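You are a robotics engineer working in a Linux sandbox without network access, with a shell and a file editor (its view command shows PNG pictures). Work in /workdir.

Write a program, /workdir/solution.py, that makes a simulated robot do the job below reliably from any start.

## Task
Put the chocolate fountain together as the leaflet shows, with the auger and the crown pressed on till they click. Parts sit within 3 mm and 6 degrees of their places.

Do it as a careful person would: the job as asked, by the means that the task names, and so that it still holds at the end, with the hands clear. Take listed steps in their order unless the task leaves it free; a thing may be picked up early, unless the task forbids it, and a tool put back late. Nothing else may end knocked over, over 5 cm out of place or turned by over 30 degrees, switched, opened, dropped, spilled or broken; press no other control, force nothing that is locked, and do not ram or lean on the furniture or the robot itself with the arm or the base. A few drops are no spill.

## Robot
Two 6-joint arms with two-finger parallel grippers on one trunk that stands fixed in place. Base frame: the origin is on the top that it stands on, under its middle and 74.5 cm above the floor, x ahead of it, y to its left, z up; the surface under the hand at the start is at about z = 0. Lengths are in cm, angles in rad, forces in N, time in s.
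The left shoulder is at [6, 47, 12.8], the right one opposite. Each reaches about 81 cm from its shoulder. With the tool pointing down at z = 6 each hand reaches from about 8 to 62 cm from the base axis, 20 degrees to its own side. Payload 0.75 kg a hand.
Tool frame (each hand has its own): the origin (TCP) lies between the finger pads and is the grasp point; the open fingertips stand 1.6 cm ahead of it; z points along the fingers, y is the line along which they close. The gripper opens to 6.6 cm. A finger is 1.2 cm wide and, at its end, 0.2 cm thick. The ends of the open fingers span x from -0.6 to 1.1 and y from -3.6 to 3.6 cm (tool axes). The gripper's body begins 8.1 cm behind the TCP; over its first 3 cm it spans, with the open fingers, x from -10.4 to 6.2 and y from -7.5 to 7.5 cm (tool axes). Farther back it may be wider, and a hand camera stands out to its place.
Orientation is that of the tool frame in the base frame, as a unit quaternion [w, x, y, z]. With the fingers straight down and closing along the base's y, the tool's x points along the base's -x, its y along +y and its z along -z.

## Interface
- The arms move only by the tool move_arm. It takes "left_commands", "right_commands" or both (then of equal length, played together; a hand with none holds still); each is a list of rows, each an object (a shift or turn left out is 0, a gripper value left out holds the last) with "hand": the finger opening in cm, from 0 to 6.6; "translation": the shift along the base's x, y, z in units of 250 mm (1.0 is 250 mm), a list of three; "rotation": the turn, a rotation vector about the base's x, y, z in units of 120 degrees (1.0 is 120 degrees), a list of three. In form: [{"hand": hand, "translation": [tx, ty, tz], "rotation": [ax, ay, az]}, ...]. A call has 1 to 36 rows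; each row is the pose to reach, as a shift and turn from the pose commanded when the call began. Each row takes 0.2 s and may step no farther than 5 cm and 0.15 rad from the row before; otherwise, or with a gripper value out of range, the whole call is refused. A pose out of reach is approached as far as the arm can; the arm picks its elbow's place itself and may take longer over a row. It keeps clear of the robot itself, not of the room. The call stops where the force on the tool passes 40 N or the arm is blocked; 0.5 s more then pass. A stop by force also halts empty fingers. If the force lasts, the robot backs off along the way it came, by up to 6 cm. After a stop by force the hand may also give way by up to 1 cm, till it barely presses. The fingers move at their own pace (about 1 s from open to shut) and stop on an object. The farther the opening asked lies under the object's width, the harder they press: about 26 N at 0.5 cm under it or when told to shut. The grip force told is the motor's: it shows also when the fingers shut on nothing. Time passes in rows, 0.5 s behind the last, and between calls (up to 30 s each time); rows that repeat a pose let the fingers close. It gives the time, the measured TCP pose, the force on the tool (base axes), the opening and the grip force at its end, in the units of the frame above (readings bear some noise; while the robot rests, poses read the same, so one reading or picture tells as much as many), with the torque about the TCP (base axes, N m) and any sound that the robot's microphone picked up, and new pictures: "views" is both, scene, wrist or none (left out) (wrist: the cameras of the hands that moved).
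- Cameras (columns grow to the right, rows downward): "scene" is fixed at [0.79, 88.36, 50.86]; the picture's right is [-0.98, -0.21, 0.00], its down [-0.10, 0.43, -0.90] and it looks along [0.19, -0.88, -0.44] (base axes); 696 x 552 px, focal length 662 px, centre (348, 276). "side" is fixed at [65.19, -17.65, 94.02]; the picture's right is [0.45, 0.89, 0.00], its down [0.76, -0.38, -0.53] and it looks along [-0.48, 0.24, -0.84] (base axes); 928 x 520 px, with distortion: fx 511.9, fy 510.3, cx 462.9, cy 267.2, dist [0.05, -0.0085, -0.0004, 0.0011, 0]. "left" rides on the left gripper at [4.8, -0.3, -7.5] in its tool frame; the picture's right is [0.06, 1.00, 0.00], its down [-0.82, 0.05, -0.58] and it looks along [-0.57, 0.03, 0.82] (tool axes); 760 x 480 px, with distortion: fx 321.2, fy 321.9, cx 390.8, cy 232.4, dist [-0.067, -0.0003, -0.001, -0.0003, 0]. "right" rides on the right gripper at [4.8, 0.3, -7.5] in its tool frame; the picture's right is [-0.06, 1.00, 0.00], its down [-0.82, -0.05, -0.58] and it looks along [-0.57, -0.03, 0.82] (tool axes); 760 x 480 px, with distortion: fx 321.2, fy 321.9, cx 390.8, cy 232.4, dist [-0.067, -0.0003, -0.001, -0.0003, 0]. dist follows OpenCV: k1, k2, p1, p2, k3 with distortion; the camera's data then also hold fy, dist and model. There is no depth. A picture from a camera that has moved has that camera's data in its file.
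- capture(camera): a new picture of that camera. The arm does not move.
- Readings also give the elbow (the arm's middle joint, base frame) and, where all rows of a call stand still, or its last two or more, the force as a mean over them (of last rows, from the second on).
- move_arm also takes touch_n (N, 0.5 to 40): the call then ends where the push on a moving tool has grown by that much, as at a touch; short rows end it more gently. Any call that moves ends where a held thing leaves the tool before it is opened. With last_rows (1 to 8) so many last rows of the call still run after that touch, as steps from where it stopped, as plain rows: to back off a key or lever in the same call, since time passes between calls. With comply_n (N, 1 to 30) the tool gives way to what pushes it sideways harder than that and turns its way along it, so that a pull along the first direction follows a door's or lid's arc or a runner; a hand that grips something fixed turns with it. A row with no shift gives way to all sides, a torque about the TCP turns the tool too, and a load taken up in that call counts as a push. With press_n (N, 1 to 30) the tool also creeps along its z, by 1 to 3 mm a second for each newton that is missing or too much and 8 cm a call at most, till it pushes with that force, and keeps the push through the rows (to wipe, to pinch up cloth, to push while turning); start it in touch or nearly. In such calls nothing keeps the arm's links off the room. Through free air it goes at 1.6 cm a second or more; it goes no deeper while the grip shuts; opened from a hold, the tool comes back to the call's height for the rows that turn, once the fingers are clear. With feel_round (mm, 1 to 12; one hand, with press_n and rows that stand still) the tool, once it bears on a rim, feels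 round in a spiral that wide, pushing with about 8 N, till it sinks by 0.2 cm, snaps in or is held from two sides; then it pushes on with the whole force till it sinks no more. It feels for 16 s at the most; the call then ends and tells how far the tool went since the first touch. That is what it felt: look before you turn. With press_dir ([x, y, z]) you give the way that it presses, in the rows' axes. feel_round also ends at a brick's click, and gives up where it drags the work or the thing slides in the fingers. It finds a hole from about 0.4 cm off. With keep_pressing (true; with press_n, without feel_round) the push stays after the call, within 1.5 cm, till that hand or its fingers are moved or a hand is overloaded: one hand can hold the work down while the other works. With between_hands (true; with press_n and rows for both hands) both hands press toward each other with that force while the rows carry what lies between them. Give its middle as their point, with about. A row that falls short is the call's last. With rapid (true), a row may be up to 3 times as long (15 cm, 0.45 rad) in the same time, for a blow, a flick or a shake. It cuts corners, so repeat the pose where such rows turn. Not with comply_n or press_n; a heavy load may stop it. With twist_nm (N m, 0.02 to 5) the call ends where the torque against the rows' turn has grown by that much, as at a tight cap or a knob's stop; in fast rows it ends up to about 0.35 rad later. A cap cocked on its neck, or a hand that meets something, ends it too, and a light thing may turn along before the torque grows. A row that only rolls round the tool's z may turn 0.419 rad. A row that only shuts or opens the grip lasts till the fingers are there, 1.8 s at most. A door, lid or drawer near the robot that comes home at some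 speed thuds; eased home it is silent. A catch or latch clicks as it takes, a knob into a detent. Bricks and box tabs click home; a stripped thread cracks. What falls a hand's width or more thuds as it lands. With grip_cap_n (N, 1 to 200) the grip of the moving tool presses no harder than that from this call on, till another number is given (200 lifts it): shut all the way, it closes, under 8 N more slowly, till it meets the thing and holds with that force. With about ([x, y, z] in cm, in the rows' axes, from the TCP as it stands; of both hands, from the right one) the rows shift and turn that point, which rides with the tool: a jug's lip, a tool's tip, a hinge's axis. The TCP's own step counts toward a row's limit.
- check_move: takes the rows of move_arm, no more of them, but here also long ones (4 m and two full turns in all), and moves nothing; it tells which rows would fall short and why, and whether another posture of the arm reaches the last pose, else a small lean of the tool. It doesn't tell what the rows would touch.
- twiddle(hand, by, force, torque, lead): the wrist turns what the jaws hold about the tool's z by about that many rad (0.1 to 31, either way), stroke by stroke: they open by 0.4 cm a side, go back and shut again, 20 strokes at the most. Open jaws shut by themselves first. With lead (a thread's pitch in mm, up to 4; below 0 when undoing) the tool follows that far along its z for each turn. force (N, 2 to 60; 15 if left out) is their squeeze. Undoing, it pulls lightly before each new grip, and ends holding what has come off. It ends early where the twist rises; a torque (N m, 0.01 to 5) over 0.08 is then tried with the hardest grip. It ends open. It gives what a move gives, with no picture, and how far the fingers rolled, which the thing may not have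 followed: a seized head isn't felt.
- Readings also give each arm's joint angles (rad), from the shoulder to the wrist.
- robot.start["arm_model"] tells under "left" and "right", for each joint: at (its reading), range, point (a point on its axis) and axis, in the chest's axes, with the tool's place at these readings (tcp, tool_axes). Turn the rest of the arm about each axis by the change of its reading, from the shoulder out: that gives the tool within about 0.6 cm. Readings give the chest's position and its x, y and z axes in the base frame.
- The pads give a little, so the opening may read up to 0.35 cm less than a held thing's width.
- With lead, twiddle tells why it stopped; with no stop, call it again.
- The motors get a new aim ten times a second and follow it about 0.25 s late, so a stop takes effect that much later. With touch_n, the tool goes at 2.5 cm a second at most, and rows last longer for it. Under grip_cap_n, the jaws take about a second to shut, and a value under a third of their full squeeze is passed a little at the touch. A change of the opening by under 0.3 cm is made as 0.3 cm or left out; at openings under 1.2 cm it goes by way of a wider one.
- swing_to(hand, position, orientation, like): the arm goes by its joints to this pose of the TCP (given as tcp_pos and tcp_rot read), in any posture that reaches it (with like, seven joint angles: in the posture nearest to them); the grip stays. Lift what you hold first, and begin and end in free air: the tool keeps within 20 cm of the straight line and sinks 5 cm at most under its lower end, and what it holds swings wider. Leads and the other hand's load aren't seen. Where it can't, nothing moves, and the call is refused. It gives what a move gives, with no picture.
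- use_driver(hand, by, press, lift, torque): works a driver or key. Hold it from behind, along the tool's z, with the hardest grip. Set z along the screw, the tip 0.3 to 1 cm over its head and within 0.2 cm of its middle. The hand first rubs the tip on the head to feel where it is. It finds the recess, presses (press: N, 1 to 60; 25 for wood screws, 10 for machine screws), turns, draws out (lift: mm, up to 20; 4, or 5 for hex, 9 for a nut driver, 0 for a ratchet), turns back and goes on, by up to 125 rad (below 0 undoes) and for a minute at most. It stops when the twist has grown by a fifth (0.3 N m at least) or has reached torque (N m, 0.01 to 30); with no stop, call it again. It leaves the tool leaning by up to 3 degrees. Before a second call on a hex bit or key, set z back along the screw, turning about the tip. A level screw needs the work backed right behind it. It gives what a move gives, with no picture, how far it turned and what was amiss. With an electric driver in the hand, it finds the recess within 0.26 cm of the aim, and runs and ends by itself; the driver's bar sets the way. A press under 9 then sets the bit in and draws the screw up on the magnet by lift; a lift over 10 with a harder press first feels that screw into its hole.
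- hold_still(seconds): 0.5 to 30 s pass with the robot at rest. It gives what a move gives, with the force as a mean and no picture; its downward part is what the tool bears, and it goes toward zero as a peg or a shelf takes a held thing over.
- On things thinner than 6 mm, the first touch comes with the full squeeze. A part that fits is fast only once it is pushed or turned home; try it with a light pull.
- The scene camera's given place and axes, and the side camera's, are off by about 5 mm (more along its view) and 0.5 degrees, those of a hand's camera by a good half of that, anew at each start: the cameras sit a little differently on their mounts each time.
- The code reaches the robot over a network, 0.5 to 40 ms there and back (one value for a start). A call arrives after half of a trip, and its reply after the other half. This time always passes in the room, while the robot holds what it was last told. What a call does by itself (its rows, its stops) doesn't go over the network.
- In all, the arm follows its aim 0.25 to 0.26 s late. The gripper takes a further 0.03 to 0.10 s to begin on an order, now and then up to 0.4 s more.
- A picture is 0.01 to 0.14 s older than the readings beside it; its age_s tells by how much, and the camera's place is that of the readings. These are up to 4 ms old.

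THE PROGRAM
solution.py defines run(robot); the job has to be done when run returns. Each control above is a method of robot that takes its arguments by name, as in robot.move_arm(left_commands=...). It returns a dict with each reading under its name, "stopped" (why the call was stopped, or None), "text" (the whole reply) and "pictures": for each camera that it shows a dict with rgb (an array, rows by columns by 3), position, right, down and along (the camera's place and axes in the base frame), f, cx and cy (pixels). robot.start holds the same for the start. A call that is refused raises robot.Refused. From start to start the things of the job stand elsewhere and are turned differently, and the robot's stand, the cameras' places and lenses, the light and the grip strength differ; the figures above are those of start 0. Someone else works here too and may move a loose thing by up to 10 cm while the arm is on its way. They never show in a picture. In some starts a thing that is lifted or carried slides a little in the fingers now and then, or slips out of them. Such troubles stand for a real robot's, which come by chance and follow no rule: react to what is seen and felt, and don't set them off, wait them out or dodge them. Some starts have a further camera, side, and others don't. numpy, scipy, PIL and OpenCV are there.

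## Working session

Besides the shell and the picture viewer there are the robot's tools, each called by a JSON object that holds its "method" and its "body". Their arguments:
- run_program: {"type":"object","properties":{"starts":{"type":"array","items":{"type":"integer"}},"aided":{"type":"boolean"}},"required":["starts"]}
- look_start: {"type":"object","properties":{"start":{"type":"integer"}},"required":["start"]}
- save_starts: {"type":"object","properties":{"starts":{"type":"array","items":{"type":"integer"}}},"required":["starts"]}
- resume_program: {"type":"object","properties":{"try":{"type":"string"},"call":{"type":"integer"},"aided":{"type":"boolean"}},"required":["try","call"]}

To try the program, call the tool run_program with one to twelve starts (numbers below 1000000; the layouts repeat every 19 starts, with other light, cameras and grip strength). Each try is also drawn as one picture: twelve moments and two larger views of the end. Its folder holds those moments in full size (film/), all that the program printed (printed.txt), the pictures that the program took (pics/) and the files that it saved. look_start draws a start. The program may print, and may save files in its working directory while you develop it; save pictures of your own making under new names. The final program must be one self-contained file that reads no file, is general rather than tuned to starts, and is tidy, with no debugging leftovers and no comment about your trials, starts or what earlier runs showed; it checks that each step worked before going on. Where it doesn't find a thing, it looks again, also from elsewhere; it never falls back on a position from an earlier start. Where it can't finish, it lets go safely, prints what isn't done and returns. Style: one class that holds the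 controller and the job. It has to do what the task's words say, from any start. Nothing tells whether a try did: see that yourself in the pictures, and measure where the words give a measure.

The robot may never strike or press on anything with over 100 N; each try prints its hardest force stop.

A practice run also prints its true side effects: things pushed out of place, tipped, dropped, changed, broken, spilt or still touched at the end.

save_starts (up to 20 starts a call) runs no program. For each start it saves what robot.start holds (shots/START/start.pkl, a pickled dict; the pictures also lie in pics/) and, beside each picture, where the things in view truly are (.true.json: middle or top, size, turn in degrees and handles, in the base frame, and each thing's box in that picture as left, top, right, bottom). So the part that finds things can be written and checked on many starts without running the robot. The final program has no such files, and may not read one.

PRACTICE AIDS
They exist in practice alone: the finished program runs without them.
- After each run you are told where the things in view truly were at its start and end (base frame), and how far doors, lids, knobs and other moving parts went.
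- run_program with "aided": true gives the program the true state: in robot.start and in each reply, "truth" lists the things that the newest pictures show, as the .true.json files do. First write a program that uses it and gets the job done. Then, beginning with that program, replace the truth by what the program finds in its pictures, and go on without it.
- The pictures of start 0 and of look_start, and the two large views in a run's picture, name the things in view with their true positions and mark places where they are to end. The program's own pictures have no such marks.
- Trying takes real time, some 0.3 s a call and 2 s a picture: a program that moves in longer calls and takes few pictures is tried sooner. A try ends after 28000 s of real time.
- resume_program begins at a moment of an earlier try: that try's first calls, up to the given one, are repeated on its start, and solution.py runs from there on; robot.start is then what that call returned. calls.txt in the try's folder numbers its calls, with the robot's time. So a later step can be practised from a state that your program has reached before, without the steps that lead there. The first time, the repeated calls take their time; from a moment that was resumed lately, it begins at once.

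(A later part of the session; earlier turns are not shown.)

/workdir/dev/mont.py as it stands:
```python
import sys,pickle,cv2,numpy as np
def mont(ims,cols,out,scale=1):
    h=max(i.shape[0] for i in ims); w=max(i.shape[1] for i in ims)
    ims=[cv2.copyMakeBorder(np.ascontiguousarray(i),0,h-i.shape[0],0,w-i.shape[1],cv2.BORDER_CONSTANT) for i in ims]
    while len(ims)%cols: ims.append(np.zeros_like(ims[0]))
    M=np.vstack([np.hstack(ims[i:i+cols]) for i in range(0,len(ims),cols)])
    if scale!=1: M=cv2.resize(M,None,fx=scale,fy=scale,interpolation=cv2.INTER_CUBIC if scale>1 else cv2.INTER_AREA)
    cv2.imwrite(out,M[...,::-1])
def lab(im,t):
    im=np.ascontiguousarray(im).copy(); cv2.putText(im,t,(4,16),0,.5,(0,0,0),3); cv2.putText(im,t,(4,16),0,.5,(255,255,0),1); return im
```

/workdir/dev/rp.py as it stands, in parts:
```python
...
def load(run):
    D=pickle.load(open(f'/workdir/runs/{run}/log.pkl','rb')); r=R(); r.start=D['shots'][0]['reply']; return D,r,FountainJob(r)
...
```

```bash
cd /workdir && cat src/p1_geom.py src/p2_vis.py
```

```text
"""Puts the chocolate fountain together: bowl, tower, auger, three tiers, crown.

The parts are found by fitting their known outlines to the edges in the hand cameras' pictures.
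One Kalman filter takes these fits and tracks the parts, the cameras' mounts and the errors of the
arms' readings, so that every move is planned in true coordinates. Units: cm, rad, N.
Poses are 4 x 4 matrices; a twist is a small shift and turn in a pose's own axes.
"""
import re
from collections import namedtuple
from copy import deepcopy
from types import SimpleNamespace

import cv2
import numpy as np
from scipy.spatial.transform import Rotation

# Half sections of the parts as closed outlines: radius, height, 1 where the corner shows as a ring.
SECTIONS = {
    'base': [(0, 0, 0), (6.8, 0, 0), (6.97, .5, 1), (6.5, 5.6, 0), (6.2, 6, 0), (5.79, 6.2, 1),
             (1.14, 6.2, 1), (1.14, 7.3, 1), (.95, 7.6, 0), (.73, 7.6, 0), (.55, 7.4, 1),
             (.55, 6.4, 0), (0, 6.4, 0)],
    'bowl': [(1.2, 0, 0), (5.78, 0, 1), (7.58, 2, 1), (7.75, 3.4, 1), (7.44, 3.4, 1), (7.29, 2, 1),
             (5.69, .3, 1), (2.25, .3, 1), (2.25, 2.2, 1), (2.02, 2.2, 0), (1.91, 2.03, 1),
             (1.91, .3, 1), (1.2, .3, 1)],
    'tower': [(1.24, 0, 1), (1.8, 0, 1), (1.8, 3.06, 0), (2.35, 3.06, 1), (2.35, 3.69, 1),
              (2.03, 3.69, 1), (2.03, 6.88, 1), (1.79, 6.88, 1), (1.79, 9.88, 1), (1.56, 9.88, 1),
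              (1.56, 13.2, 1), (1.24, 13.2, 1)],
    'auger': [(0, 0, 0), (.39, 0, 0), (.39, 12.76, 0), (.64, 12.76, 1), (.64, 15.2, 1), (0, 15.2, 0)],
    'crown': [(2.44, 2.7, 1), (2.7, 2.7, 1), (2.7, 1.8, 1), (1.95, 1, 0), (1.95, 0, 1), (1.62, 0, 0),
              (1.62, .8, 0), (1.24, .8, 1), (1.24, 1.1, 1), (1.65, 1.1, 1), (2.44, 1.8, 1)],
    **{name: [(bore, 2.5, 1), (bore + .32, 2.5, 1), (bore + .32, 1.38, 1), (rim - .5, .8, 1),
              (rim - .16, .5, 0), (rim, 0, 1), (rim - .3, 0, 0), (rim - .6, .55, 0), (bore, 1.12, 1)]
       for name, bore, rim in [('large tier', 2.12, 5.6), ('middle tier', 1.89, 4.6),
                               ('small tier', 1.65, 3.6)]}}
SECTIONS = {name: np.array(corners, float) for name, corners in SECTIONS.items()}
FLIGHT = SimpleNamespace(radius=1.15, pitch=1.85, low=1.55, high=12.65)   # the auger's helix
RADIUS = {name: max(section[:, 0].max(), FLIGHT.radius) for name, section in SECTIONS.items()}
HEIGHT = {name: section[:, 1].max() for name, section in SECTIONS.items()}
LARGEST_FIRST = ('bowl', 'base', 'large tier', 'middle tier', 'tower', 'small tier', 'crown', 'auger')

# The steps in the leaflet's order. seat: height of the part's foot in the finished fountain;
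# grip, past: where the fingertips take it (height, distance beyond its axis); width: of that place;
# pitches: leans of the tool (degrees), best first; mouths: where it has to be threaded on the way
# down, as the guiding part, the height on that part and the height on the part itself.
Step = namedtuple('Step', 'seat grip past width pitches mouths')
STEPS = {
    'bowl': Step(6.2, .6, .2, 4.5, (30, 36, 42), [('base', 7.6, 0)]),
    'tower': Step(6.5, 10.3, .6, 3.12, (55, 45, 65, 35, 78), [('bowl', 2.2, 0)]),
    'auger': Step(6.2, 13.3, .5, 1.28, (65, 55, 72, 80), [('tower', 13.2, 0), ('tower', 13.2, 1.5)]),
    'large tier': Step(9.07, 1.4, .05, 4.9, (42, 45), [('tower', 13.2, 1.1), ('tower', 6.88, 1.1)]),
    'middle tier': Step(12.26, 1.4, .05, 4.4, (38, 42, 45), [('tower', 13.2, 1.1), ('tower', 9.88, 1.1)]),
    'small tier': Step(15.26, 1.4, .05, 3.92, (38, 42, 45), [('tower', 13.2, 1.1)]),
    'crown': Step(18.9, 1, .3, 5.3, (38, 42, 45, 60), [('tower', 13.2, 0)])}
PRESS_OPENING = {'auger': 0., 'crown': 4.6}   # the parts that click, and how the fingers stand on them

# The arms: joint axes, the links behind them with their masses (kg), and the joints' ranges.
HANDS = ('left', 'right')
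SHOULDER = {'left': np.array([6, 47, 12.8]), 'right': np.array([6, -47, 12.8])}
AXES = np.array([[0, 0, 1], [0, 1, 0], [0, 1, 0], [0, 0, 1], [0, 1, 0], [0, 0, 1.]])
LINKS = np.array([[0, 0, 0], [5.955, 0, 30], [0, 0, 20], [0, 0, 10], [0, 0, 10.47], [0, 0, 9.5]])
MASSES = np.array([0, .79, .32, .41, .12, .6])
MASS_ALONG = np.array([0, .7, .5, .5, .5, .1])
RANGES = np.array([[-3.05, 3.05], [-1.81, 1.22], [.04, 3.1], [-3.05, 3.05], [-1.83, 2.19], [-3.05, 3.05]])
STIFFNESS = np.array([43, 265, 227, 35, 37, 10.])   # N m per rad
MOUNT = {'left': np.array([4.77, -.28, -7.46, -.4902, -.4614, 1.4592]),
         'right': np.array([4.76, .31, -7.46, -.4686, -.4978, 1.5745])}
# Spheres (x, y, z, radius in tool axes) that cover the gripper's body, its cameras and the wrist.
HAND_SPHERES = np.array([[0, y, -10.6, 2.8] for y in (-5, 0, 5)] + [[0, y, -5, 2.6] for y in (-3.6, 3.6)]
                        + [[-9.2, y, -11.6, 2.4] for y in (-1.2, 1.2)]
                        + [[-5, 0, -12, 3], [5, 0, -9.3, 1.6], [0, 0, -15, 4]])
# Places from which a hand looks over its half of the table: x, |y|, turn off the arm's line, pitch.
SURVEY = [(35, 41, 15, 25), (34, 24, 25, 20), (30, 17, 80, 20), (20, 24, 35, 20), (23, 17, 45, 25), (23, 9, 25, 40)]
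# Spread of the errors in an arm's readings: a wandering rest, tool, joints, stand, sag, link lengths.
ARM_ERRORS = np.r_[[.07] * 3, [.003] * 3, [.15] * 3, [.01] * 3, .012, .012, .015, .025, .035, .05,
                   [.3] * 3, .003, .003, .015, .015, .15, .15]

# A finger in tool axes, y counted from its pad: its two long edges, and its blade and root as hulls.
FINGER_EDGES = np.array([[[.795, .24, 1.6], [1.686, 2.083, -2.755]], [[-.22, .008, 1.512], [-2.22, .565, -4.011]]])
FINGER_HULLS = [np.array([[.8, 0, 1.6], [-.2, 0, 1.6], [.8, .24, 1.6], [-2.7, .7, -5.3], [-2.7, 2.5, -5.3],
                          [1.9, .54, -3.9], [1.9, 2.55, -3.9]]),
                np.array([[1.9, .54, -3.9], [1.9, 2.55, -3.9], [2.25, .72, -4.5], [2.35, 3, -4.8],
                          [2.4, 3.1, -5.8], [2.1, 3.1, -8], [2.1, .8, -8], [-2.7, .7, -5.3], [-2.7, .9, -8]])]
TIP = FINGER_HULLS[0][1]   # the corner that is lowest when the tool leans forward
OPEN = 6.6


def turn(vector):
    return cv2.Rodrigues(np.asarray(vector, float))[0]


def pose_of(position=(0, 0, 0), rotation=np.eye(3)):
    pose = np.eye(4)
    pose[:3, :3], pose[:3, 3] = rotation, position
    return pose


def from_twist(twist):
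    return pose_of(twist[:3], turn(twist[3:]))


def to_twist(pose):
    return np.r_[pose[:3, 3], Rotation.from_matrix(pose[:3, :3]).as_rotvec()]


def inverse(pose):
    return pose_of(-pose[:3, 3] @ pose[:3, :3], pose[:3, :3].T)


def apply(pose, points):
    return points @ pose[:3, :3].T + pose[:3, 3]


def adjoint(pose):
    """Carries a twist from the pose's own axes into those that the pose is given in."""
    matrix = np.kron(np.eye(2), pose[:3, :3])
    matrix[:3, 3:] = np.cross(pose[:3, 3], pose[:3, :3].T).T
    return matrix


def tool_axes(heading, pitch):
    """Fingers leaning forward from straight down by pitch, with the camera on the upper side."""
    return turn([0, 0, heading]) @ turn([0, -pitch, 0]) @ np.diag([1., -1, -1])


def chain(hand, joints):
    """The tool's pose, its Jacobian in base axes and the gravity torques (N m) at these angles."""
    rotation, points, axes = np.eye(3), [SHOULDER[hand]], []
    for axis, link, angle in zip(AXES, LINKS, joints):
        axes.append(rotation @ axis)
        rotation = rotation @ turn(axis * angle)
        points.append(points[-1] + rotation @ link)
    points, axes = np.array(points), np.array(axes)
    centres = points[:-1] + MASS_ALONG[:, None] * np.diff(points, axis=0)
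    levers = np.array([MASSES[j:] @ (centres[j:] - points[j]) for j in range(6)])
    return SimpleNamespace(pose=pose_of(points[-1], rotation), points=points,
                           jacobian=np.c_[np.cross(axes, points[-1] - points[:-1]), axes].T,
                           gravity=(np.cross(levers, [0, 0, -.0981]) * axes).sum(1))


def solve_arm(hand, pose, margin=.02):
    """The elbow-up joint angles for a tool pose, or None where it is out of reach."""
    wrist = pose[:3, 3] - LINKS[4:, 2].sum() * pose[:3, 2] - SHOULDER[hand]
    upper, fore, crook = np.linalg.norm(LINKS[1]), LINKS[2:4, 2].sum(), np.arctan2(*LINKS[1, ::2])
    cosine = (wrist @ wrist - upper ** 2 - fore ** 2) / (2 * upper * fore)
    if abs(cosine) > np.cos(.15 + 2 * margin):
        return None
    bend, waist = np.arccos(cosine), np.arctan2(wrist[1], wrist[0])
    lift = np.arctan2(np.hypot(*wrist[:2]), wrist[2]) - np.arctan2(fore * np.sin(bend), upper + fore * cosine)
    rest = (turn([0, 0, waist]) @ turn([0, lift + bend, 0])).T @ pose[:3, :3]
    joints = np.array([waist, lift - crook, bend + crook, np.arctan2(rest[1, 2], rest[0, 2]),
                       np.arccos(np.clip(rest[2, 2], -1, 1)), np.arctan2(rest[2, 1], -rest[2, 0])])
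    return joints if ((joints > RANGES[:, 0] + margin) & (joints < RANGES[:, 1] - margin)).all() else None


def error_basis(arm):
    """The twist of the tool for one unit of each of the errors in ARM_ERRORS."""
    to_tool = np.kron(np.eye(2), arm.pose[:3, :3].T)
    links = np.c_[(arm.points[[2, 4]] - arm.points[[1, 2]]) / 30, np.zeros((2, 3))].T
    return to_tool @ np.c_[np.eye(6), to_tool.T, arm.jacobian, np.eye(6, 3), (arm.jacobian * arm.gravity)[:, 1:5], links]


def friction_lead(arm, sense):
    """How far the command must lie ahead of joints that last moved in this sense (+1 or -1)."""
    load = arm.gravity[1]
    return (np.array([0, -4.75 - 1.95 * load, -9, 0, 0, 0])
            + sense * [2.5, 5.25 + 1.45 * abs(load), 9, 3.5, 4.5, 3]) / 1000


def clearances(arm, obstacles):
    """The arm's least gap to each obstacle: a pose with the radii and heights of cylinders that stand on it."""
    centres = np.vstack([apply(arm.pose, HAND_SPHERES[:, :3]), np.linspace(arm.points[2], arm.points[4], 6),
                         np.linspace(arm.points[1], arm.points[2], 6)[3:]])
    sizes, gaps = np.r_[HAND_SPHERES[:, 3], [4] * 9], []
    for pose, radii, heights in obstacles:
        x, y, z = apply(inverse(pose), centres).T[..., None]
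        gaps.append(min(np.hypot(np.maximum(np.hypot(x, y) - radii, 0), z - np.clip(z, 0, heights)).min(1) - sizes))
    return np.array(gaps)


def raised(pose, height):
    return pose_of([0, 0, height]) @ pose


def along(pose, height):
    return pose @ pose_of([0, 0, height])


def tilt(pose):
    return np.arccos(np.clip(pose[2, 2], -1, 1))


def spread_of(*deviations):
    return np.diag(np.square(deviations))


def other(hand):
    return HANDS[hand == 'left']


def facing(hand, point, offset, pitch):
    """Tool axes that point from the shoulder to the point, turned forward by offset (degrees)."""
    line = np.arctan2(point[1] - SHOULDER[hand][1], point[0] - SHOULDER[hand][0])
    return tool_axes(line + np.sign(SHOULDER[hand][1]) * np.radians(offset), np.radians(pitch))


def both_fingers(points, opening):
    shifted = points + [0, opening / 2, 0]
    return [shifted, shifted * [1, -1, 1]]


def project(view, points):
    """Pixels of points in camera axes."""
    return points[..., :2] / np.maximum(points[..., 2:], .3) * view.focal + view.centre


def make_view(picture, hulls=()):
    """An undistorted picture with its field of edge directions; hulls (camera axes) are blanked."""
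    focal = np.array([picture['f'], picture.get('fy', picture['f'])])
    centre = np.array([picture['cx'], picture['cy']]) - .5
    lens = np.array([[focal[0], 0, centre[0]], [0, focal[1], centre[1]], [0, 0, 1]])
    size = picture['rgb'].shape[1::-1]
    maps = cv2.initUndistortRectifyMap(lens, np.array(picture.get('dist', [0.] * 5)), None, lens, size, cv2.CV_32FC1)
    image = cv2.GaussianBlur(cv2.remap(picture['rgb'], *maps, cv2.INTER_CUBIC).astype(np.float32) + 25, (0, 0), .8)
    view = SimpleNamespace(focal=focal, centre=centre, image=image, free=np.zeros(size[::-1], np.uint8))
    view.free[3:-3, 3:-3] = 1
    for hull in hulls:
        corners = cv2.convexHull(project(view, hull).round().astype(np.int32))
        cv2.fillPoly(view.free, [corners], 0)
        cv2.polylines(view.free, [corners], True, 0, 9)
    across, down = cv2.Sobel(image, -1, 1, 0) / image / 8, cv2.Sobel(image, -1, 0, 1) / image / 8
    weight = view.free / (cv2.dilate((across ** 2 + down ** 2).sum(2), np.ones((5, 5))) + .03 ** 2)
    field = np.dstack([(across ** 2 - down ** 2).sum(2) * weight, 2 * (across * down).sum(2) * weight])
    view.field = cv2.GaussianBlur(field, (0, 0), 1.1)
    return view


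def read(image, pixels, mode=cv2.INTER_LINEAR):
    return cv2.remap(image, pixels.astype(np.float32), None, mode, borderMode=cv2.BORDER_REPLICATE)


def hidden(name, points, eye):
    """Which points the part hides from the eye, all in the part's axes."""
    rays = eye - points
    length = np.linalg.norm(rays, axis=1)
    rays = rays / length[:, None]
    square = (rays[:, :2] ** 2).sum(1)
    mixed, rest = (rays[:, :2] * points[:, :2]).sum(1), (points[:, :2] ** 2).sum(1)
    (r0, z0, _), (r1, z1, _) = SECTIONS[name].T[..., None], np.roll(SECTIONS[name], -1, 0).T[..., None]
    with np.errstate(all='ignore'):
        along = (z0 - points[:, 2]) / rays[:, 2]
        radius = np.sqrt(rest + 2 * along * mixed + along ** 2 * square)
        hits = (z0 == z1) & (along > .06) & (along < length) & ((radius - r0) * (radius - r1) < 0)
        slope = (r1 - r0) / (z1 - z0)
        level = r0 + slope * (points[:, 2] - z0)
        a, b = square - (slope * rays[:, 2]) ** 2, mixed - level * slope * rays[:, 2]
        for sign in (-1, 1):
            along = (sign * np.sqrt(b * b - a * (rest - level ** 2)) - b) / a
            height = points[:, 2] + along * rays[:, 2]
            hits |= (along > .06) & (along < length) & ((height - z0) * (height - z1) < 0)
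        hits = hits.any(0)
        if name == 'auger':
            half = np.sqrt(mixed ** 2 - square * (rest - FLIGHT.radius ** 2))
            along = np.linspace(np.maximum((-mixed - half) / square, .15), (half - mixed) / square, 6)
            path = points + along[..., None] * rays
            angle = np.unwrap(np.arctan2(path[..., 1], path[..., 0]), axis=0)
            sheet = np.floor((path[..., 2] - FLIGHT.low) / FLIGHT.pitch - angle / (2 * np.pi))
            within = (path[1:, :, 2] > FLIGHT.low) & (path[:-1, :, 2] < FLIGHT.high)
            hits |= (along[-1] > along[0]) & ((np.diff(sheet, axis=0) != 0) & within).any(0)
    return hits


def outline(name, eye, spacing):
    """Points and tangents on the part's edges that the eye sees, about spacing (rad) apart."""
    section, pieces = SECTIONS[name], []
    reach = np.hypot(*eye[:2])

    def circle(radius, angle, height, rise=0.):
        cos, sin, one = np.cos(angle), np.sin(angle), np.ones(len(angle))
        pieces.append(np.c_[radius * cos, radius * sin, height * one, -sin, cos, rise * one])

    for (radius, height, ring), (next_radius, next_height, _) in zip(section, np.roll(section, -1, 0)):
        distance = max(np.linalg.norm(eye - [0, 0, height]), 5)
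        if ring:
            count = int(np.clip(2 * np.pi * radius / distance / spacing, 8, 160))
            circle(radius, (np.arange(count) + radius + height) * 2 * np.pi / count, height)
        if radius == next_radius and 0 < radius < reach / 1.2:
            count = int(abs(next_height - height) * reach / distance ** 2 / spacing)
            heights = np.linspace(height, next_height, 2 * count + 1)[1::2]
            for sign in (-1, 1):
                angle = np.arctan2(eye[1], eye[0]) + sign * np.arccos(radius / reach)
                circle(radius + .003, np.full(count, angle), heights, 1e3)
    if name == 'auger':
        rise = FLIGHT.pitch / (2 * np.pi * FLIGHT.radius)
        heights = np.arange(FLIGHT.low, FLIGHT.high, rise * spacing * np.linalg.norm(eye - [0, 0, 7]))
        circle(FLIGHT.radius, (heights - FLIGHT.low) / FLIGHT.pitch * 2 * np.pi, heights, rise)
    rows = np.vstack(pieces)
    rows = rows[~hidden(name, rows[:, :3], eye)]
    return rows[:, :3], rows[:, 3:] / np.linalg.norm(rows[:, 3:], axis=1)[:, None]


def finger_outline(opening):
    edges = np.vstack(both_fingers(FINGER_EDGES, opening))
    points = np.vstack([np.linspace(*edge, 42)[1:-1] for edge in edges])
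    return points, np.repeat(edges[:, 1] - edges[:, 0], 40, 0)


def trace(view, pose, points, tangents):
    """The unblanked edge points in the picture: pixels, normals, and shifts along these per twist."""
    seen = apply(pose, points)
    pixels = project(view, seen)
    column, row = np.clip(pixels.round().astype(int), 0, np.array(view.free.shape[::-1]) - 1).T
    keep = (seen[:, 2] > 1.5) & (view.free[row, column] > 0)
    points, seen, pixels = points[keep], seen[keep], pixels[keep]
    normals = (project(view, apply(pose, points + .01 * tangents[keep])) - pixels)[:, ::-1] * [1, -1]
    normals /= np.linalg.norm(normals, axis=1)[:, None] + 1e-12
    slopes = np.c_[normals * view.focal, -(normals * (pixels - view.centre)).sum(1)] / seen[:, 2:] @ pose[:3, :3]
    return SimpleNamespace(points=points, pixels=pixels, normals=normals, count=len(points),
                           share=keep.sum() / max(len(keep), 1), slopes=np.c_[slopes, np.cross(points, slopes)])


def match(view, pose, edges, twists):
    """For each twist of the pose, how well the edge points agree with the picture's edge directions."""
    every = edges.count // 150 + 1
    points, (across, down) = edges.points[::every], edges.normals[::every].T
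    basis = np.array([np.broadcast_to(axis, points.shape) for axis in np.eye(3)]
                     + [np.cross(axis, points) for axis in np.eye(3)]) @ pose[:3, :3].T
    moved = apply(pose, points) + np.tensordot(twists, basis, 1)
    wanted = np.c_[across ** 2 - down ** 2, 2 * across * down]
    return np.tensordot(read(view.field, project(view, moved)), wanted, 2) / len(points)


def nearest_edges(view, edges, reach):
    """Distance (pixels) along each normal to the likeliest edge within reach, and its weight."""
    steps = np.arange(-reach - 1.5, reach + 1.51, .5)
    lines = edges.pixels[:, None] + steps[:, None] * edges.normals[:, None]
    side = 1.2 * edges.normals[:, None, ::-1] * [1, -1]
    colours = sum(read(view.image, lines + k * side, cv2.INTER_CUBIC) for k in (-1, 0, 1))
    contrast = np.linalg.norm(colours[:, 2:] - colours[:, :-2], axis=2) / colours.mean((1, 2))[:, None]
    before, at, after, steps = contrast[:, :-2], contrast[:, 1:-1], contrast[:, 2:], steps[2:-2]
    merit = ((at >= before) & (at > after) & (at > .02)) * at / (at + .08) * np.exp(-(steps / reach) ** 2)
    best = np.arange(edges.count), merit.argmax(1)
    before, at, after = before[best], at[best], after[best]
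    offsets = steps[best[1]] + .25 * np.clip((before - after) / np.minimum(before - 2 * at + after, -1e-6), -1, 1)
    return offsets, (merit[best] > 0) * at ** 2 / (at ** 2 + .07 ** 2)


def search(view, pose, edges, spread):
    """The twist within the covariance spread at which the edge points agree best with the picture."""
    root = np.linalg.cholesky(spread + 1e-10 * np.eye(6))
    _, pixels, directions = np.linalg.svd(edges.slopes @ root / edges.count ** .5, full_matrices=False)
    pixels = np.maximum(pixels, 1e-3)
    grid = np.meshgrid(*[np.linspace(-3, 3, 2 * int(min(3 * p + 1, 60)) + 1) for p in pixels[:2]])
    tries = np.c_[grid[0].ravel(), grid[1].ravel(), np.zeros((grid[0].size, 4))]
    random = np.random.default_rng(0)
    for step in (3, 2, 1.5, 1, .5):
        merit = match(view, pose, edges, tries @ directions @ root.T) - .004 * (tries ** 2).sum(1)
        best = tries[np.argsort(-merit)[:int(12 * step)]]
        noise = random.normal(size=(24 * len(best), 6)) * np.minimum(step / pixels, 1)
        tries = np.vstack([best, np.repeat(best, 24, 0) + noise])
    return best[0] @ directions @ root.T


def fit(view, pose, spread, shape):
    """Fits a thing expected at pose (camera axes) to the picture; shape(eye) gives its outline."""
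    twist = np.zeros(6)
    prior = np.linalg.inv(spread + 1e-10 * np.eye(6))
    for reach in (None, 4, 3, 2, 2):
        moved = pose @ from_twist(twist)
        edges = trace(view, moved, *shape(inverse(moved)[:3, 3]))
        if edges.count < 25:
            return SimpleNamespace(quality=0., share=0., count=0)
        if reach is None:
            twist = search(view, pose, edges, spread)
            continue
        offsets, strength = nearest_edges(view, edges, reach)
        step = np.zeros(6)
        for _ in range(5):
            weights = min(1, 150 / edges.count) * strength / (1 + (4 * (offsets - edges.slopes @ step) / reach) ** 2)
            information = edges.slopes.T * weights @ edges.slopes
            step = np.linalg.solve(information + prior, edges.slopes.T @ (weights * offsets) - prior @ twist)
        twist = to_twist(from_twist(twist) @ from_twist(step))
    on_edges = (strength * (abs(offsets - edges.slopes @ step) < .8)).mean()
    return SimpleNamespace(twist=twist, prior=prior, information=information, share=edges.share, count=edges.count,
                           quality=min(match(view, moved, edges, step[None])[0], .6 * on_edges))


def scan(view, camera, name, rest):
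    """Merits and poses of a part anywhere on the table, best first; rest is its pose over the origin."""
    cell = np.mgrid[-2:2:.2, -2:2:.2].reshape(2, -1).T
    twists = np.c_[cell @ rest[:2, :3], np.zeros((len(cell), 3))]
    found = []
    for place in np.mgrid[-4:58:4, -56:58:4].reshape(2, -1).T:
        guess = pose_of([*place, 0]) @ rest
        pose = inverse(camera) @ guess
        if (abs(project(view, pose[:3, 3]) - view.centre) > view.centre).any():
            continue
        edges = trace(view, pose, *outline(name, inverse(pose)[:3, 3], .02))
        if edges.share > .3 and edges.count > 15:
            merit = match(view, pose, edges, twists) * edges.share ** .5
            found.append((merit.max(), guess @ from_twist(twists[merit.argmax()])))
    return sorted(found, key=lambda entry: -entry[0])
```

```bash
cd /workdir && sed -n 262,360p src/p3_job.py; cat src/dbg.py src/x_stop.py src/x_drop.py src/ed.py
```

```text
        """Plays commanded joint angles as rows of move_arm, splitting steps that are too long."""
        poses = [self.command[hand]]
        for joints in commands:
            start = poses[-1]
            step = to_twist(inverse(start) @ chain(hand, joints).pose)
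            count = int(max(np.linalg.norm(step[:3]) / 4.8, np.linalg.norm(step[3:]) / .145)) + 1
            poses += [start @ from_twist(step * (i + 1) / count) for i in range(count)]
        while len(poses) > 1:
            rows = []
            for pose in poses[1:37]:
                rotation = to_twist(pose @ inverse(poses[0]))[3:]
                if np.linalg.norm(rotation) > 2.8:
                    break
                rows.append({'translation': ((pose - poses[0])[:3, 3] / 25).tolist(),
                             'rotation': (rotation / np.radians(120)).tolist()})
            self.note(self.robot.move_arm(**{hand + '_commands': rows}))
            poses = poses[len(rows):]
            self.command[hand] = poses[0]
            if self.reply['stopped']:
                self.command[hand], self.aim[hand] = self.reading(hand), self.joints()[hand]
                raise RuntimeError(f'the {hand} arm was stopped: {self.reply["stopped"]}')

    def drive(self, hand, path, pushes=None):
        """Runs through joint angles, leading the joints by their friction and by a downward push."""
        commands = []
        for joints, push in zip(path, np.zeros(len(path)) if pushes is None else pushes):
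            change, arm = joints - self.aim[hand], chain(hand, joints)
            sense = np.where(abs(change) > 3e-4, np.sign(change), self.sense[hand]).astype(int)
            self.aim[hand], self.sense[hand] = joints, sense
            commands.append(joints + friction_lead(arm, sense) + self.trim[hand][sense, range(6)]
                            - push * arm.jacobian[2] / 100 / STIFFNESS)
        self.send(hand, commands + commands[-1:])

    def settle(self, hand, tolerance=.12):
        """Corrects joints that have come to rest off their aim, unless the tool bears on something."""
        for enough in tolerance + .03 * np.arange(6):
            aim, error = self.aim[hand], self.aim[hand] - self.joints()[hand]
            miss = chain(hand, aim).jacobian @ error
            if np.linalg.norm(miss * [1, 1, .65, 6, 6, 1]) < enough or self.reply[hand + '_wrist_force'][2] > 9:
                return
            off = abs(error) > [.0006, .001, .001, .002, .002, .003]
            short = off & (error * self.sense[hand] > 0)
            self.trim[hand][self.sense[hand], range(6)] += error * np.where(short, .8, .5 * off)
            self.trim[hand] = self.trim[hand].clip(-.015, .015)
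            self.aim[hand] = aim - error * off
            self.drive(hand, [aim])

    def line(self, hand, start, goal, pace):
        """Joint angles that move the tool in a straight line, by pace (cm) a row."""
        step = to_twist(inverse(start) @ goal)
        count = int(np.linalg.norm(step * [1, 1, 1, 20, 20, 20]) / pace) + 1
        path = [self.joints_for(hand, start @ from_twist(step * (i + 1) / count)) for i in range(count)]
        if any(joints is None for joints in path):
            raise RuntimeError(f'the {hand} arm cannot reach {goal[:3, 3].round(1)}')
        return path

    def glide(self, hand, goal, pace):
        path = self.line(hand, self.pose(hand), goal, pace)
        self.aim[hand] = self.joints()[hand]
        self.drive(hand, path)

    def grip(self, hand, *openings):
        """Moves the fingers from one opening to the next; in small steps they meet a thing gently."""
        rows = [{'hand': float(np.clip(opening, 0, OPEN))} for opening in np.repeat(openings, 2)]
        self.note(self.robot.move_arm(**{hand + '_commands': rows}))

    def headroom(self):
        """A height just over the fountain as it now stands."""
        return 1 + max([HEIGHT['base']] + [self.belief.local[name][2, 3] + HEIGHT[name] for name in self.parts('base')])

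    def aloft(self, hand, pose):
        """The pose raised, as far as the arm can, till the hand and its load are above all other parts."""
        hanging = max([2] + [np.linalg.norm(self.belief.local[name][:3, 3]) for name in self.parts(hand)])
        lowest = min(pose[2, 3] - hanging, *(apply(pose, HAND_SPHERES[:, :3])[:, 2] - HAND_SPHERES[:, 3]))
        for rise in np.arange(max(HEIGHT['auger'] + 1.5, self.headroom()) + 1.5 - lowest, 0, -.5):
            if self.joints_for(hand, raised(pose, rise), .03) is not None:
                return raised(pose, rise)
        return pose

    def travel(self, hand, goal):
        """Goes up, across by the joints without sinking, and down to the goal."""
        here = self.pose(hand)
        if np.linalg.norm(to_twist(inverse(here) @ goal) * [1, 1, 1, 10, 10, 10]) < 1.5:
            return
        end = self.aloft(hand, goal)
        up = self.line(hand, here, self.aloft(hand, here), 2)
        down = self.line(hand, end, end, 2) + self.line(hand, end, goal, 1.7)
        count = int(np.linalg.norm(down[0] - up[-1]) / .08) + 3
        shares = (1 - np.cos(np.linspace(0, np.pi, count + 1)[1:-1, None])) / 2
        across = up[-1] + shares * (down[0] - up[-1])
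        level = min(chain(hand, joints).pose[2, 3] for joints in (up[-1], down[0]))
        for joints in across:
            arm = chain(hand, joints)
            joints[1] += max(level - arm.pose[2, 3], 0) / min(arm.jacobian[2, 1], -10)
        self.trim[hand] /= 2
        self.drive(hand, [*up, *across, *down])

    def obstacles(self, ignored=()):
        """Cylinders round the parts, the table top, the robot's stand and all that lies behind the parts."""


# ================= development wrapper =================
import pickle, traceback, time
np.set_printoptions(precision=2, suppress=True, linewidth=220)
TN = {'chocolate fountain base': 'base', 'fountain bowl': 'bowl', 'fountain tower': 'tower', 'fountain crown': 'crown'}
class Spy:
    def __init__(s, robot): s.r = robot; s.start = robot.start; s.Refused = robot.Refused; s.n = 0; s.truth = {}; s.pic = None; s.take(robot.start)
    def take(s, r):
        for t in r.get('truth') or []: s.truth[TN.get(t['name'], t['name'])] = dict(t, n=s.n)
    def __getattr__(s, k):
        def f(**kw):
            r = getattr(s.r, k)(**kw); s.n += 1; s.take(r)
            if k == 'capture': s.pic = r['pictures'][kw['camera']]
            return r
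        return f
class Dbg(FountainJob):
    def __init__(s, robot):
        s.out = open('log.txt', 'w'); s.quiet = 0; s.shots = []; s.depth = 0; s.moves = []; s.states = {}
        super().__init__(Spy(robot))
    def say(s, *a): print(f'[{s.robot.n} {s.reply["time"]}]' + ' ' * s.depth, *a, file=s.out, flush=True)
    def note(s, r):
        super().note(r)
        x = ' | '.join(l for l in r['text'].split('\n') if not l.startswith(('time:', 'left_', 'right_', 'chest', 'left joints', 'right joints')))
        if x: s.say('TEXT', x)
    def grip(s, hand, *o):
        super().grip(hand, *o); s.say('grip', hand[0], o[-1], s.opening(hand), s.reply[hand + '_gripper_force'])
    def send(s, hand, commands):
        try: super().send(hand, commands)
        finally:
            q = s.joints()[hand]; e = s.aim[hand] - q; r = s.reply
            s.moves.append(dict(n=s.robot.n, hand=hand, cmd=commands[-1], aim=s.aim[hand], q=q, sense=s.sense[hand], F=r.get(hand + '_mean force', r[hand + '_wrist_force']), M=r[hand + '_wrist_torque']))
            s.say('mv', hand[0], len(commands), s.pose(hand)[:3, 3], 'off', -(chain(hand, q).jacobian @ e)[:3], 'dq', (-e * 1000).round(0), 'F', np.round(r.get(hand + '_mean force', r[hand + '_wrist_force']), 0), 'w', s.opening(hand), r[hand + '_gripper_force'])
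    def shoot(s, hand, calibrate=False):
        shot = super().shoot(hand, calibrate); p = dict(s.robot.pic); p['rgb'] = cv2.imencode('.jpg', p['rgb'], [1, 95])[1]
        shot.rec = dict(n=s.robot.n, hand=hand, pic=p, truth=dict(s.robot.truth), joints=shot.joints, todo=list(s.todo), belief=deepcopy(s.belief), reply={k: v for k, v in s.reply.items() if k != 'pictures'}, fits={})
        s.shots.append(shot.rec); return shot
    def vs(s, name, truth=None):
        P = s.pose(name); c = apply(P, np.array([0, 0, HEIGHT[name] / 2])); t = (truth or s.robot.truth).get(name)
        o = f'{name} {P[:3, 3]} tilt {np.degrees(P[:2, 2]).round(1)}'
        if t and t['n'] >= s.robot.n - 2: o += f' ERR {c - t["centre"]} true z {t["foot_top_z"][0]} tilt {t.get("tilt")}'
        return o
    def measure(s, shot, name, shape, *a, **k):
        T = s.relative(name, shot.camera, shot.joints)[0]
        f = super().measure(shot, name, shape, *a, **k)
        if not s.quiet and f.count:
            s.say(f' fit {shot.camera[0]} {name} q {f.quality:.2f} sh {f.share:.2f} n {f.count}', f.twist * [1, 1, 1, 57.3, 57.3, 57.3], '' if f.good else 'BAD')
            if hasattr(shot, 'rec'):
                T = T @ from_twist(f.twist); shot.rec['fits'][name] = (f.good, f.quality, trace(shot.view, T, *shape(inverse(T)[:3, 3])).pixels.astype(np.float32))
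        return f
    def look(s, *h, **k):
        seen = super().look(*h, **k)
        for n in s.parts():
            if n in seen: s.say(' est', s.vs(n), s.belief.parent[n] or '')
        return seen
    def identify(s, name, *a, **k):
        s.quiet += 1; t = time.process_time()
        try: r = super().identify(name, *a, **k)
        finally: s.quiet -= 1
        tr = s.robot.truth.get(name)
        s.say('IDENT', s.vs(name) if name in s.parts() else name + ' MISSING', r, tr and tr['centre'], f'{time.process_time() - t:.1f}s'); return r
def _wrap(k):
    def f(s, *a, **kw):
        s.say('>>', k, *[x for x in a if not isinstance(x, (np.ndarray, SimpleNamespace))]); s.depth += 1
        try: return getattr(FountainJob, k)(s, *a, **kw)
        except RuntimeError as e:
            if not getattr(e, 'told', 0): e.told = 1; s.say('RAISE', k, e)
            raise
        finally: s.depth -= 1
    setattr(Dbg, k, f)
for _k in 'wake survey pick carry line_up press release lower recover put_down turn_over thread fit_part'.split():
    if hasattr(FountainJob, _k): _wrap(_k)
def run(robot):
    j = Dbg(robot)
    try: j.run()
    except Exception: j.say(traceback.format_exc()); print(traceback.format_exc()[-600:])
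    finally:
        pickle.dump(dict(shots=j.shots, moves=j.moves, belief=j.belief), open('log.pkl', 'wb')); print('calls', j.robot.n, 'pics', len(j.shots), 'time', j.reply['time'], 'cpu', round(time.process_time()))
# dev: stop when a lost part is not found in one survey
_s = Dbg.survey
def _survey(s, hand, scatter):
    if scatter: raise ValueError('dev stop')
    return _s(s, hand, scatter)
Dbg.survey = _survey
# dev: let go of one part on purpose
_c = Dbg.carry
def _carry(s, name, put):
    if name == DROP and not getattr(s, 'dropped', 0):
        s.dropped = 1; hand = put.hand; rng = np.random.default_rng(int(abs(s.robot.start['left_tcp_pos'][0] * 100 + s.robot.start['right_tcp_pos'][1] * 1000)))
        h = rng.choice([3, 6, 10]); s.glide(hand, raised(s.pose(hand), h), 2); s.say('DROP', h)
        s.note(s.robot.move_arm(**{hand + '_commands': [{'hand': STEPS[name].width + .5}] * 4}))
        del s.belief.parent[name]
        raise RuntimeError('dev drop')
    return _c(s, name, put)
Dbg.carry = _carry
DROP = 'auger'
class F:
    def __init__(s,p): s.p='/workdir/src/'+p; s.t=open(s.p).read()
    def rep(s,a,b):
        assert s.t.count(a)==1,(s.t.count(a),a); s.t=s.t.replace(a,b); open(s.p,'w').write(s.t)
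    def between(s,a,b,new):
        i=s.t.index(a); k=s.t.index(b,i) if b else len(s.t); s.t=s.t[:i]+new+s.t[k:]; open(s.p,'w').write(s.t)
G,V,J,D=F('p1_geom.py'),F('p2_vis.py'),F('p3_job.py'),F('dbg.py')
```

```bash
cd /workdir && cat dev/rp.py dev/id.py dev/rs.py dev/lg.sh dev/sh.py dev/pl.py; ls; ls runs 2>/dev/null | tail -30
```

```text
# replay logged shots with the belief of that time
import sys,pickle,os
os.environ['OMP_NUM_THREADS']='1'; os.environ['OPENBLAS_NUM_THREADS']='1'
exec(''.join(open('/workdir/src/'+f).read() for f in ('p1_geom.py','p2_vis.py','p3_job.py','dbg.py')))
cv2.setNumThreads(1)
class R:
    Refused=Exception
    def capture(s,camera):
        p=dict(s.e['pic']); p['rgb']=cv2.imdecode(p['rgb'],1); return {'pictures':{camera:p}}
def load(run):
    D=pickle.load(open(f'/workdir/runs/{run}/log.pkl','rb')); r=R(); r.start=D['shots'][0]['reply']; return D,r,FountainJob(r)
def at(j,r,e):
    r.e=e; j.reply=e['reply']; j.belief=deepcopy(e['belief'])
    if 'todo' in e: j.todo=list(e['todo'])
    else: j.todo=[n for n in STEPS if not(j.belief.parent.get(n)=='base' and j.belief.spread[j.slot[n],j.slot[n]][2,2]<.031**2)]
    return j.shoot(e['hand'])
from rp import *
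# id.py run first last name : replay identify on the shots first..last
run,a,b=sys.argv[1],int(sys.argv[2]),int(sys.argv[3]); D,r,j=load(run)
E=[e for e in D['shots'] if a<=e['n']<=b]; shots=[at(j,r,e) for e in E]
for name in sys.argv[4:]:
    see=j.see
    def s2(shot,n,*k):
        f=see(shot,n,*k)
        if k: print(); print('guess',end=' ')
        if f.count: print(f'{[x is shot for x in shots].index(True)}:{f.quality:.2f}/{f.share:.1f}{"" if f.good else "x"}{j.pose(name)[:2,3].round(1)}',end=' ')
        return f
    j.see=s2; print('\n',name,j.identify(name,shots),j.pose(name)[:3,3] if name in j.parts() else None,E[-1]['truth'][name]['centre']); j.see=see
from rp import *
# rs.py run name n... : replay see
D,r,j=load(sys.argv[1]); name=sys.argv[2]
for n in sys.argv[3:]:
    e=min(D['shots'],key=lambda e:abs(e['n']-int(n))); shot=at(j,r,e); t=time.process_time(); f=j.see(shot,name)
    print(e['n'],e['hand'],f.good,round(f.quality,2),f.count,f.count and f.twist*[1,1,1,57,57,57],apply(j.pose(name),np.array([0,0,HEIGHT[name]/2]))-e['truth'][name]['centre'],time.process_time()-t)
#!/bin/bash
# lg.sh run from to [keepfits]
f=/workdir/runs/$1/log.txt
awk -v a=$2 -v b=$3 -v k=$4 '/>> (pick|fit_part)/{n=$5; if(n=="")n=$NF} /^\[/{c=substr($1,2)+0} c>=a&&c<=b&&(k==2||(!/ fit /&&!/ est /)||index($0,"est " n)||(k==1&&/ fit /&&index($0," " n " ")))' $f | sed 's/  */ /g; s/\. / /g; s/\.\]/]/g; s/\[ /[/g' | cut -c1-200
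from core import *
import sys
# sh.py run cols scale n...   (n:x0,y0,x1,y1 crops)
D=pickle.load(open(f'../runs/{sys.argv[1]}/log.pkl','rb')); ims=[]; cols=int(sys.argv[2]); sc=float(sys.argv[3])
for a in sys.argv[4:]:
    n,*box=a.split(':'); raw=n.endswith('r'); n=int(n.rstrip('r'))
    s=min(D['shots'],key=lambda s:abs(s['n']-n)); p=dict(s['pic']); p['rgb']=cv2.imdecode(p['rgb'],1)
    v=make_view(p); v.free[:]=1; im=show(v,[] if raw else [f[2][::2] for f in s['fits'].values() if f[0]],sc)
    for f in s['fits'].values():
        if not f[0] and not raw:
            for q in f[2][::2]: cv2.circle(im,tuple(((q+.5)*sc).astype(int)),1,(255,0,255),-1)
    if box: x0,y0,x1,y1=[int(float(x)*sc) for x in box[0].split(',')]; im=im[y0:y1,x0:x1]
    ims.append(lab(im,f"{s['n']} {s['hand']}"))
mont(ims,cols,'../v/a.png')
import sys,json,glob; sys.path.insert(0,'/workdir')
from solution import *
class R: Refused=Exception
def job(s):
    T={}
    for f in glob.glob(f'../shots/{s}/pics/*.true.json')+glob.glob(f'../shots/{s}/*.true.json'):
        d=json.load(open(f))
        if isinstance(d,dict): d=d.get('things',d)
        for t in d: T[TN.get(t['name'],t['name'])]=t
    r=R(); r.start=pickle.load(open(f'../shots/{s}/start.pkl','rb')); j=FountainJob(r)
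    for n in SECTIONS: j.attach(n,None,np.zeros((6,6)),pose_of([*T[n]['centre'][:2],T[n]['foot_top_z'][0]]))
    return j
def desc(w):
    y=facing(w.hand,w.pose[:3,3],0,0)[:,1]; return round(np.degrees(np.arctan2(np.cross(y,w.pose[:3,1])[2],y@w.pose[:3,1]))*np.sign(SHOULDER[w.hand][1]))
if __name__=='__main__':
  for s in sys.argv[1:]:
    j=job(s); t=time.process_time(); print(s,end=': ')
    for n in STEPS:
        try:
            a,b=j.plan(n); h=a.hand; P=j.pose(n); j.attach(n,h,np.zeros((6,6)),inverse(a.pose)@P)
            A,B=j.aloft(h,a.pose),j.aloft(h,raised(b.pose,j.headroom()+.5-STEPS[n].seat)); qa,qb=j.joints_for(h,A),j.joints_for(h,B)
            W=[chain(h,qa+(qb-qa)*u).pose@j.belief.local[n] for u in np.linspace(0,1,11)]
            print(f'{n[:3]} {h[0]} {180-np.degrees(tilt(a.pose)):.0f} {desc(a)}/{desc(b)} c{a.cost:.0f}/{b.cost:.0f} t{np.degrees(max(tilt(w) for w in W)):.0f} z{min(w[2,3] for w in W):.0f}',end=' | ')
        except RuntimeError as e: print(n,'FAIL',end=' | ')
        j.attach(n,'base',np.zeros((6,6)),pose_of([0,0,STEPS[n].seat])); j.todo.remove(n)
    print(round(time.process_time()-t),flush=True)
dev
pics
runs
shots
solution.py
src
start0
v
017_start102
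017_start103
017_start104
017_start105
017_start106
017_start107
017_start108
017_start109
017_start110
017_start111
018_start200
018_start201
018_start202
018_start203
018_start204
018_start205
018_start206
018_start207
018_start208
018_start209
018_start210
018_start211
019_start0
019_start1
019_start10
019_start13
019_start17
019_start2
019_start3
019_start4
```

```bash
cd /workdir && cmp solution.py src/final_017.py && echo same; for s in 1 2 3 4 10 13 17; do echo == $s; grep -E "IDENT auger|DROP" runs/019_start$s/log.txt | cut -c1-200; done; ls runs/019_start1
```

```text
same
== 1
[33 74.3]  IDENT auger [22.67 11.03  0.23] tilt [ 0.1 -0.1] ERR [ 0.38 -0.18 -0.17] true z 0.4 tilt 0 0.288428339083645 [22.3, 11.2, 8.0] 15.1s
[111 250.1]  DROP 10
[154 375.9]  IDENT auger MISSING 0.18 [8.5, 11.2, 1.2] 16.2s
== 2
[33 73.0]  IDENT auger [23.78 19.49  0.37] tilt [ 0.  -0.1] ERR [ 0.28 -0.03 -0.03] true z 0.4 tilt 0 0.29048226969971613 [23.5, 19.5, 8.0] 16.4s
[169 406.8]  DROP 6
[211 525.0]  IDENT auger MISSING 0.18 [22.8, 21.2, 7.8] 18.0s
== 3
[33 70.5]  IDENT auger [23.11 21.02  0.36] tilt [-0.  -0.2] ERR [ 0.31 -0.01 -0.04] true z 0.4 tilt 0 0.2834563419025195 [22.8, 21.0, 8.0] 15.0s
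[125 252.5]  DROP 6
[167 373.8]  IDENT auger MISSING 0.18 [33.9, 35.1, 1.6] 18.6s
== 4
[33 74.1]  IDENT auger [24.05  9.27  0.38] tilt [ 0.1 -0. ] ERR [ 0.37  0.06 -0.02] true z 0.4 tilt 0 0.2738101743830338 [23.7, 9.2, 8.0] 19.3s
[117 239.4]  DROP 3
[160 368.8]  IDENT auger MISSING 0.18 [32.2, 20.8, 1.5] 18.2s
== 10
[33 73.5]  IDENT auger [18.84 19.27  0.29] tilt [ 0.  -0.1] ERR [ 0.34 -0.25 -0.11] true z 0.4 tilt 0 0.2670634193688088 [18.5, 19.5, 8.0] 16.9s
[108 237.8]  DROP 6
[150 356.3]  IDENT auger [26.49  4.21  6.19] tilt [-0.  0.] ERR [  8.19 -17.19   5.99] true z 0.2 tilt 16 0.18667145417286798 [18.3, 21.4, 7.8] 15.2s
[199 518.5]  IDENT auger [26.5   4.2   6.19] tilt [-0.   0.1] ERR [  8.2  -17.19   5.99] true z 0.2 tilt 16 0.233574051123399 [18.3, 21.4, 7.8] 10.4s
[285 765.8]  IDENT auger [26.51  4.19  6.19] tilt [-0.1  0.1] ERR [  8.21 -17.2    5.99] true z 0.2 tilt 16 0.1897904391472156 [18.3, 21.4, 7.8] 13.3s
== 13
[33 73.2]  IDENT auger [23.25 21.94  0.39] tilt [ 0.2 -0.1] ERR [ 0.07 -0.17 -0.01] true z 0.4 tilt 0 0.26505613689669844 [23.2, 22.1, 8.0] 13.2s
[109 246.5]  DROP 10
[152 372.9]  IDENT auger MISSING 0.18 [23.4, 28.5, 1.8] 17.3s
== 17
[33 74.0]  IDENT auger [16.81 14.97  0.32] tilt [ 0.  -0.1] ERR [ 0.22 -0.25 -0.08] true z 0.4 tilt 0 0.26549595325928704 [16.6, 15.2, 8.0] 17.6s
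[118 237.2]  DROP 3
[162 365.1]  IDENT auger [20.91 -2.18  6.19] tilt [0.2 0.1] ERR [ -4.06 -16.47  11.99] true z 0.1 tilt 93 0.20068975595327523 [25.0, 14.3, 1.8] 15.8s
[286 709.5]  IDENT auger [20.91 -2.19  6.19] tilt [0.2 0.1] ERR [ -4.06 -16.48  11.99] true z 0.1 tilt 93 0.18903723583191434 [25.0, 14.3, 1.8] 11.8s
calls.txt
film
film.png
log.pkl
log.txt
pics
printed.txt
solution.py
```

```bash
cd /workdir/dev && python3 - <<'E'
import pickle
for s in (1,2,3,4,10,13,17):
    D=pickle.load(open(f'../runs/019_start{s}/log.pkl','rb'))
    e=D['shots'][-1]
    print(s,e['n'],e['truth']['auger'])
print(e['truth'].keys())
for k,v in e['truth'].items(): print(k,v)
E
```

```text
1 154 {'name': 'auger', 'centre': [8.5, 11.2, 1.2], 'size': [2.3, 2.3, 15.2], 'yaw': 93.0, 'tilt': 90, 'foot_top_z': [-0.3, 2.6], 'n': 154}
2 211 {'name': 'auger', 'centre': [22.8, 21.2, 7.8], 'size': [2.3, 2.3, 15.2], 'yaw': -103.0, 'tilt': 16, 'foot_top_z': [0.1, 15.6], 'n': 211}
3 167 {'name': 'auger', 'centre': [33.9, 35.1, 1.6], 'size': [2.3, 2.3, 15.2], 'yaw': 63.0, 'tilt': 90, 'foot_top_z': [-0.1, 3.2], 'n': 167}
4 160 {'name': 'auger', 'centre': [32.2, 20.8, 1.5], 'size': [2.3, 2.3, 15.2], 'yaw': -150.0, 'tilt': 90, 'foot_top_z': [-0.1, 3.1], 'n': 160}
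10 292 {'name': 'auger', 'centre': [18.3, 21.4, 7.8], 'size': [2.3, 2.3, 15.2], 'yaw': -83.0, 'tilt': 16, 'foot_top_z': [0.2, 15.4], 'n': 292}
13 152 {'name': 'auger', 'centre': [23.4, 28.5, 1.8], 'size': [2.3, 2.3, 15.2], 'yaw': -80.0, 'tilt': 87, 'foot_top_z': [-0.1, 3.8], 'n': 152}
17 293 {'name': 'auger', 'centre': [25.0, 14.3, 1.8], 'size': [2.3, 2.3, 15.2], 'yaw': -95.0, 'tilt': 93, 'foot_top_z': [0.1, 3.5], 'n': 293}
dict_keys(['base', 'bowl', 'tower', 'large tier', 'middle tier', 'small tier', 'auger', 'crown', 'leaflet', 'parts tray'])
base {'name': 'chocolate fountain base', 'centre': [20.9, -1.9, 3.8], 'size': [14.0, 14.0, 7.6], 'yaw': 127.0, 'tilt': 0, 'foot_top_z': [0.0, 7.6], 'n': 293}
bowl {'name': 'fountain bowl', 'centre': [20.9, -2.0, 7.9], 'size': [15.5, 15.5, 3.4], 'yaw': -111.0, 'tilt': 0, 'foot_top_z': [6.2, 9.6], 'n': 293}
tower {'name': 'fountain tower', 'centre': [20.9, -2.0, 13.1], 'size': [4.7, 4.7, 13.2], 'yaw': -99.0, 'tilt': 0, 'foot_top_z': [6.5, 19.7], 'n': 293}
large tier {'name': 'large tier', 'centre': [34.0, -23.5, 1.7], 'size': [11.2, 11.2, 2.5], 'yaw': 85.0, 'tilt': 0, 'foot_top_z': [0.4, 2.9], 'n': 293}
middle tier {'name': 'middle tier', 'centre': [20.2, -31.0, 1.7], 'size': [9.2, 9.2, 2.5], 'yaw': -90.0, 'tilt': 0, 'foot_top_z': [0.4, 2.9], 'n': 293}
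small tier {'name': 'small tier', 'centre': [19.5, -19.5, 1.7], 'size': [7.2, 7.2, 2.5], 'yaw': -90.0, 'tilt': 0, 'foot_top_z': [0.4, 2.9], 'n': 293}
auger {'name': 'auger', 'centre': [25.0, 14.3, 1.8], 'size': [2.3, 2.3, 15.2], 'yaw': -95.0, 'tilt': 93, 'foot_top_z': [0.1, 3.5], 'n': 293}
crown {'name': 'fountain crown', 'centre': [36.1, -34.3, 1.8], 'size': [5.4, 5.4, 2.7], 'yaw': -168.0, 'tilt': 0, 'foot_top_z': [0.4, 3.1], 'n': 293}
leaflet {'name': 'leaflet', 'centre': [52.5, -2.0, 13.3], 'size': [42.0, 19.3, 26.5], 'yaw': -90.0, 'tilt': 0, 'foot_top_z': [0.0, 26.5], 'n': 293}
parts tray {'name': 'parts tray', 'centre': [27.0, -25.5, 0.8], 'size': [24.0, 27.0, 1.5], 'yaw': -90.0, 'tilt': 0, 'foot_top_z': [0.0, 1.5], 'n': 293}
```

```bash
cd /workdir/dev && python3 - <<'E'
import pickle,cv2,numpy as np
from core import *
ims=[]
for s,last in ((1,154),(2,211),(3,167),(4,160),(10,150),(17,162)):
    D=pickle.load(open(f'../runs/019_start{s}/log.pkl','rb'))
    E=[e for e in D['shots'] if e['n']<=last][-14:]
    print(s,[(e['n'],e['hand'][0]) for e in E])
    for k in (1,3):
        p=cv2.imdecode(E[k]['pic']['rgb'],1)
        ims.append(lab(cv2.resize(p,None,fx=.62,fy=.62,interpolation=cv2.INTER_AREA),f'{s} {E[k]["n"]}'))
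mont(ims,4,'../v/a.png')
E
```

```text
1 [(122, 'l'), (124, 'l'), (126, 'l'), (128, 'l'), (130, 'l'), (132, 'l'), (136, 'l'), (140, 'r'), (142, 'r'), (144, 'r'), (146, 'r'), (148, 'r'), (150, 'r'), (154, 'r')]
2 [(179, 'l'), (181, 'l'), (183, 'l'), (185, 'l'), (187, 'l'), (189, 'l'), (193, 'l'), (197, 'r'), (199, 'r'), (201, 'r'), (203, 'r'), (205, 'r'), (207, 'r'), (211, 'r')]
3 [(135, 'l'), (137, 'l'), (139, 'l'), (141, 'l'), (143, 'l'), (145, 'l'), (149, 'l'), (153, 'r'), (155, 'r'), (157, 'r'), (159, 'r'), (161, 'r'), (163, 'r'), (167, 'r')]
4 [(128, 'l'), (130, 'l'), (132, 'l'), (134, 'l'), (136, 'l'), (138, 'l'), (142, 'l'), (146, 'r'), (148, 'r'), (150, 'r'), (152, 'r'), (154, 'r'), (156, 'r'), (160, 'r')]
10 [(118, 'l'), (120, 'l'), (122, 'l'), (124, 'l'), (126, 'l'), (128, 'l'), (132, 'l'), (136, 'r'), (138, 'r'), (140, 'r'), (142, 'r'), (144, 'r'), (146, 'r'), (150, 'r')]
17 [(130, 'l'), (132, 'l'), (134, 'l'), (136, 'l'), (138, 'l'), (140, 'l'), (144, 'l'), (148, 'r'), (150, 'r'), (152, 'r'), (154, 'r'), (156, 'r'), (158, 'r'), (162, 'r')]
```

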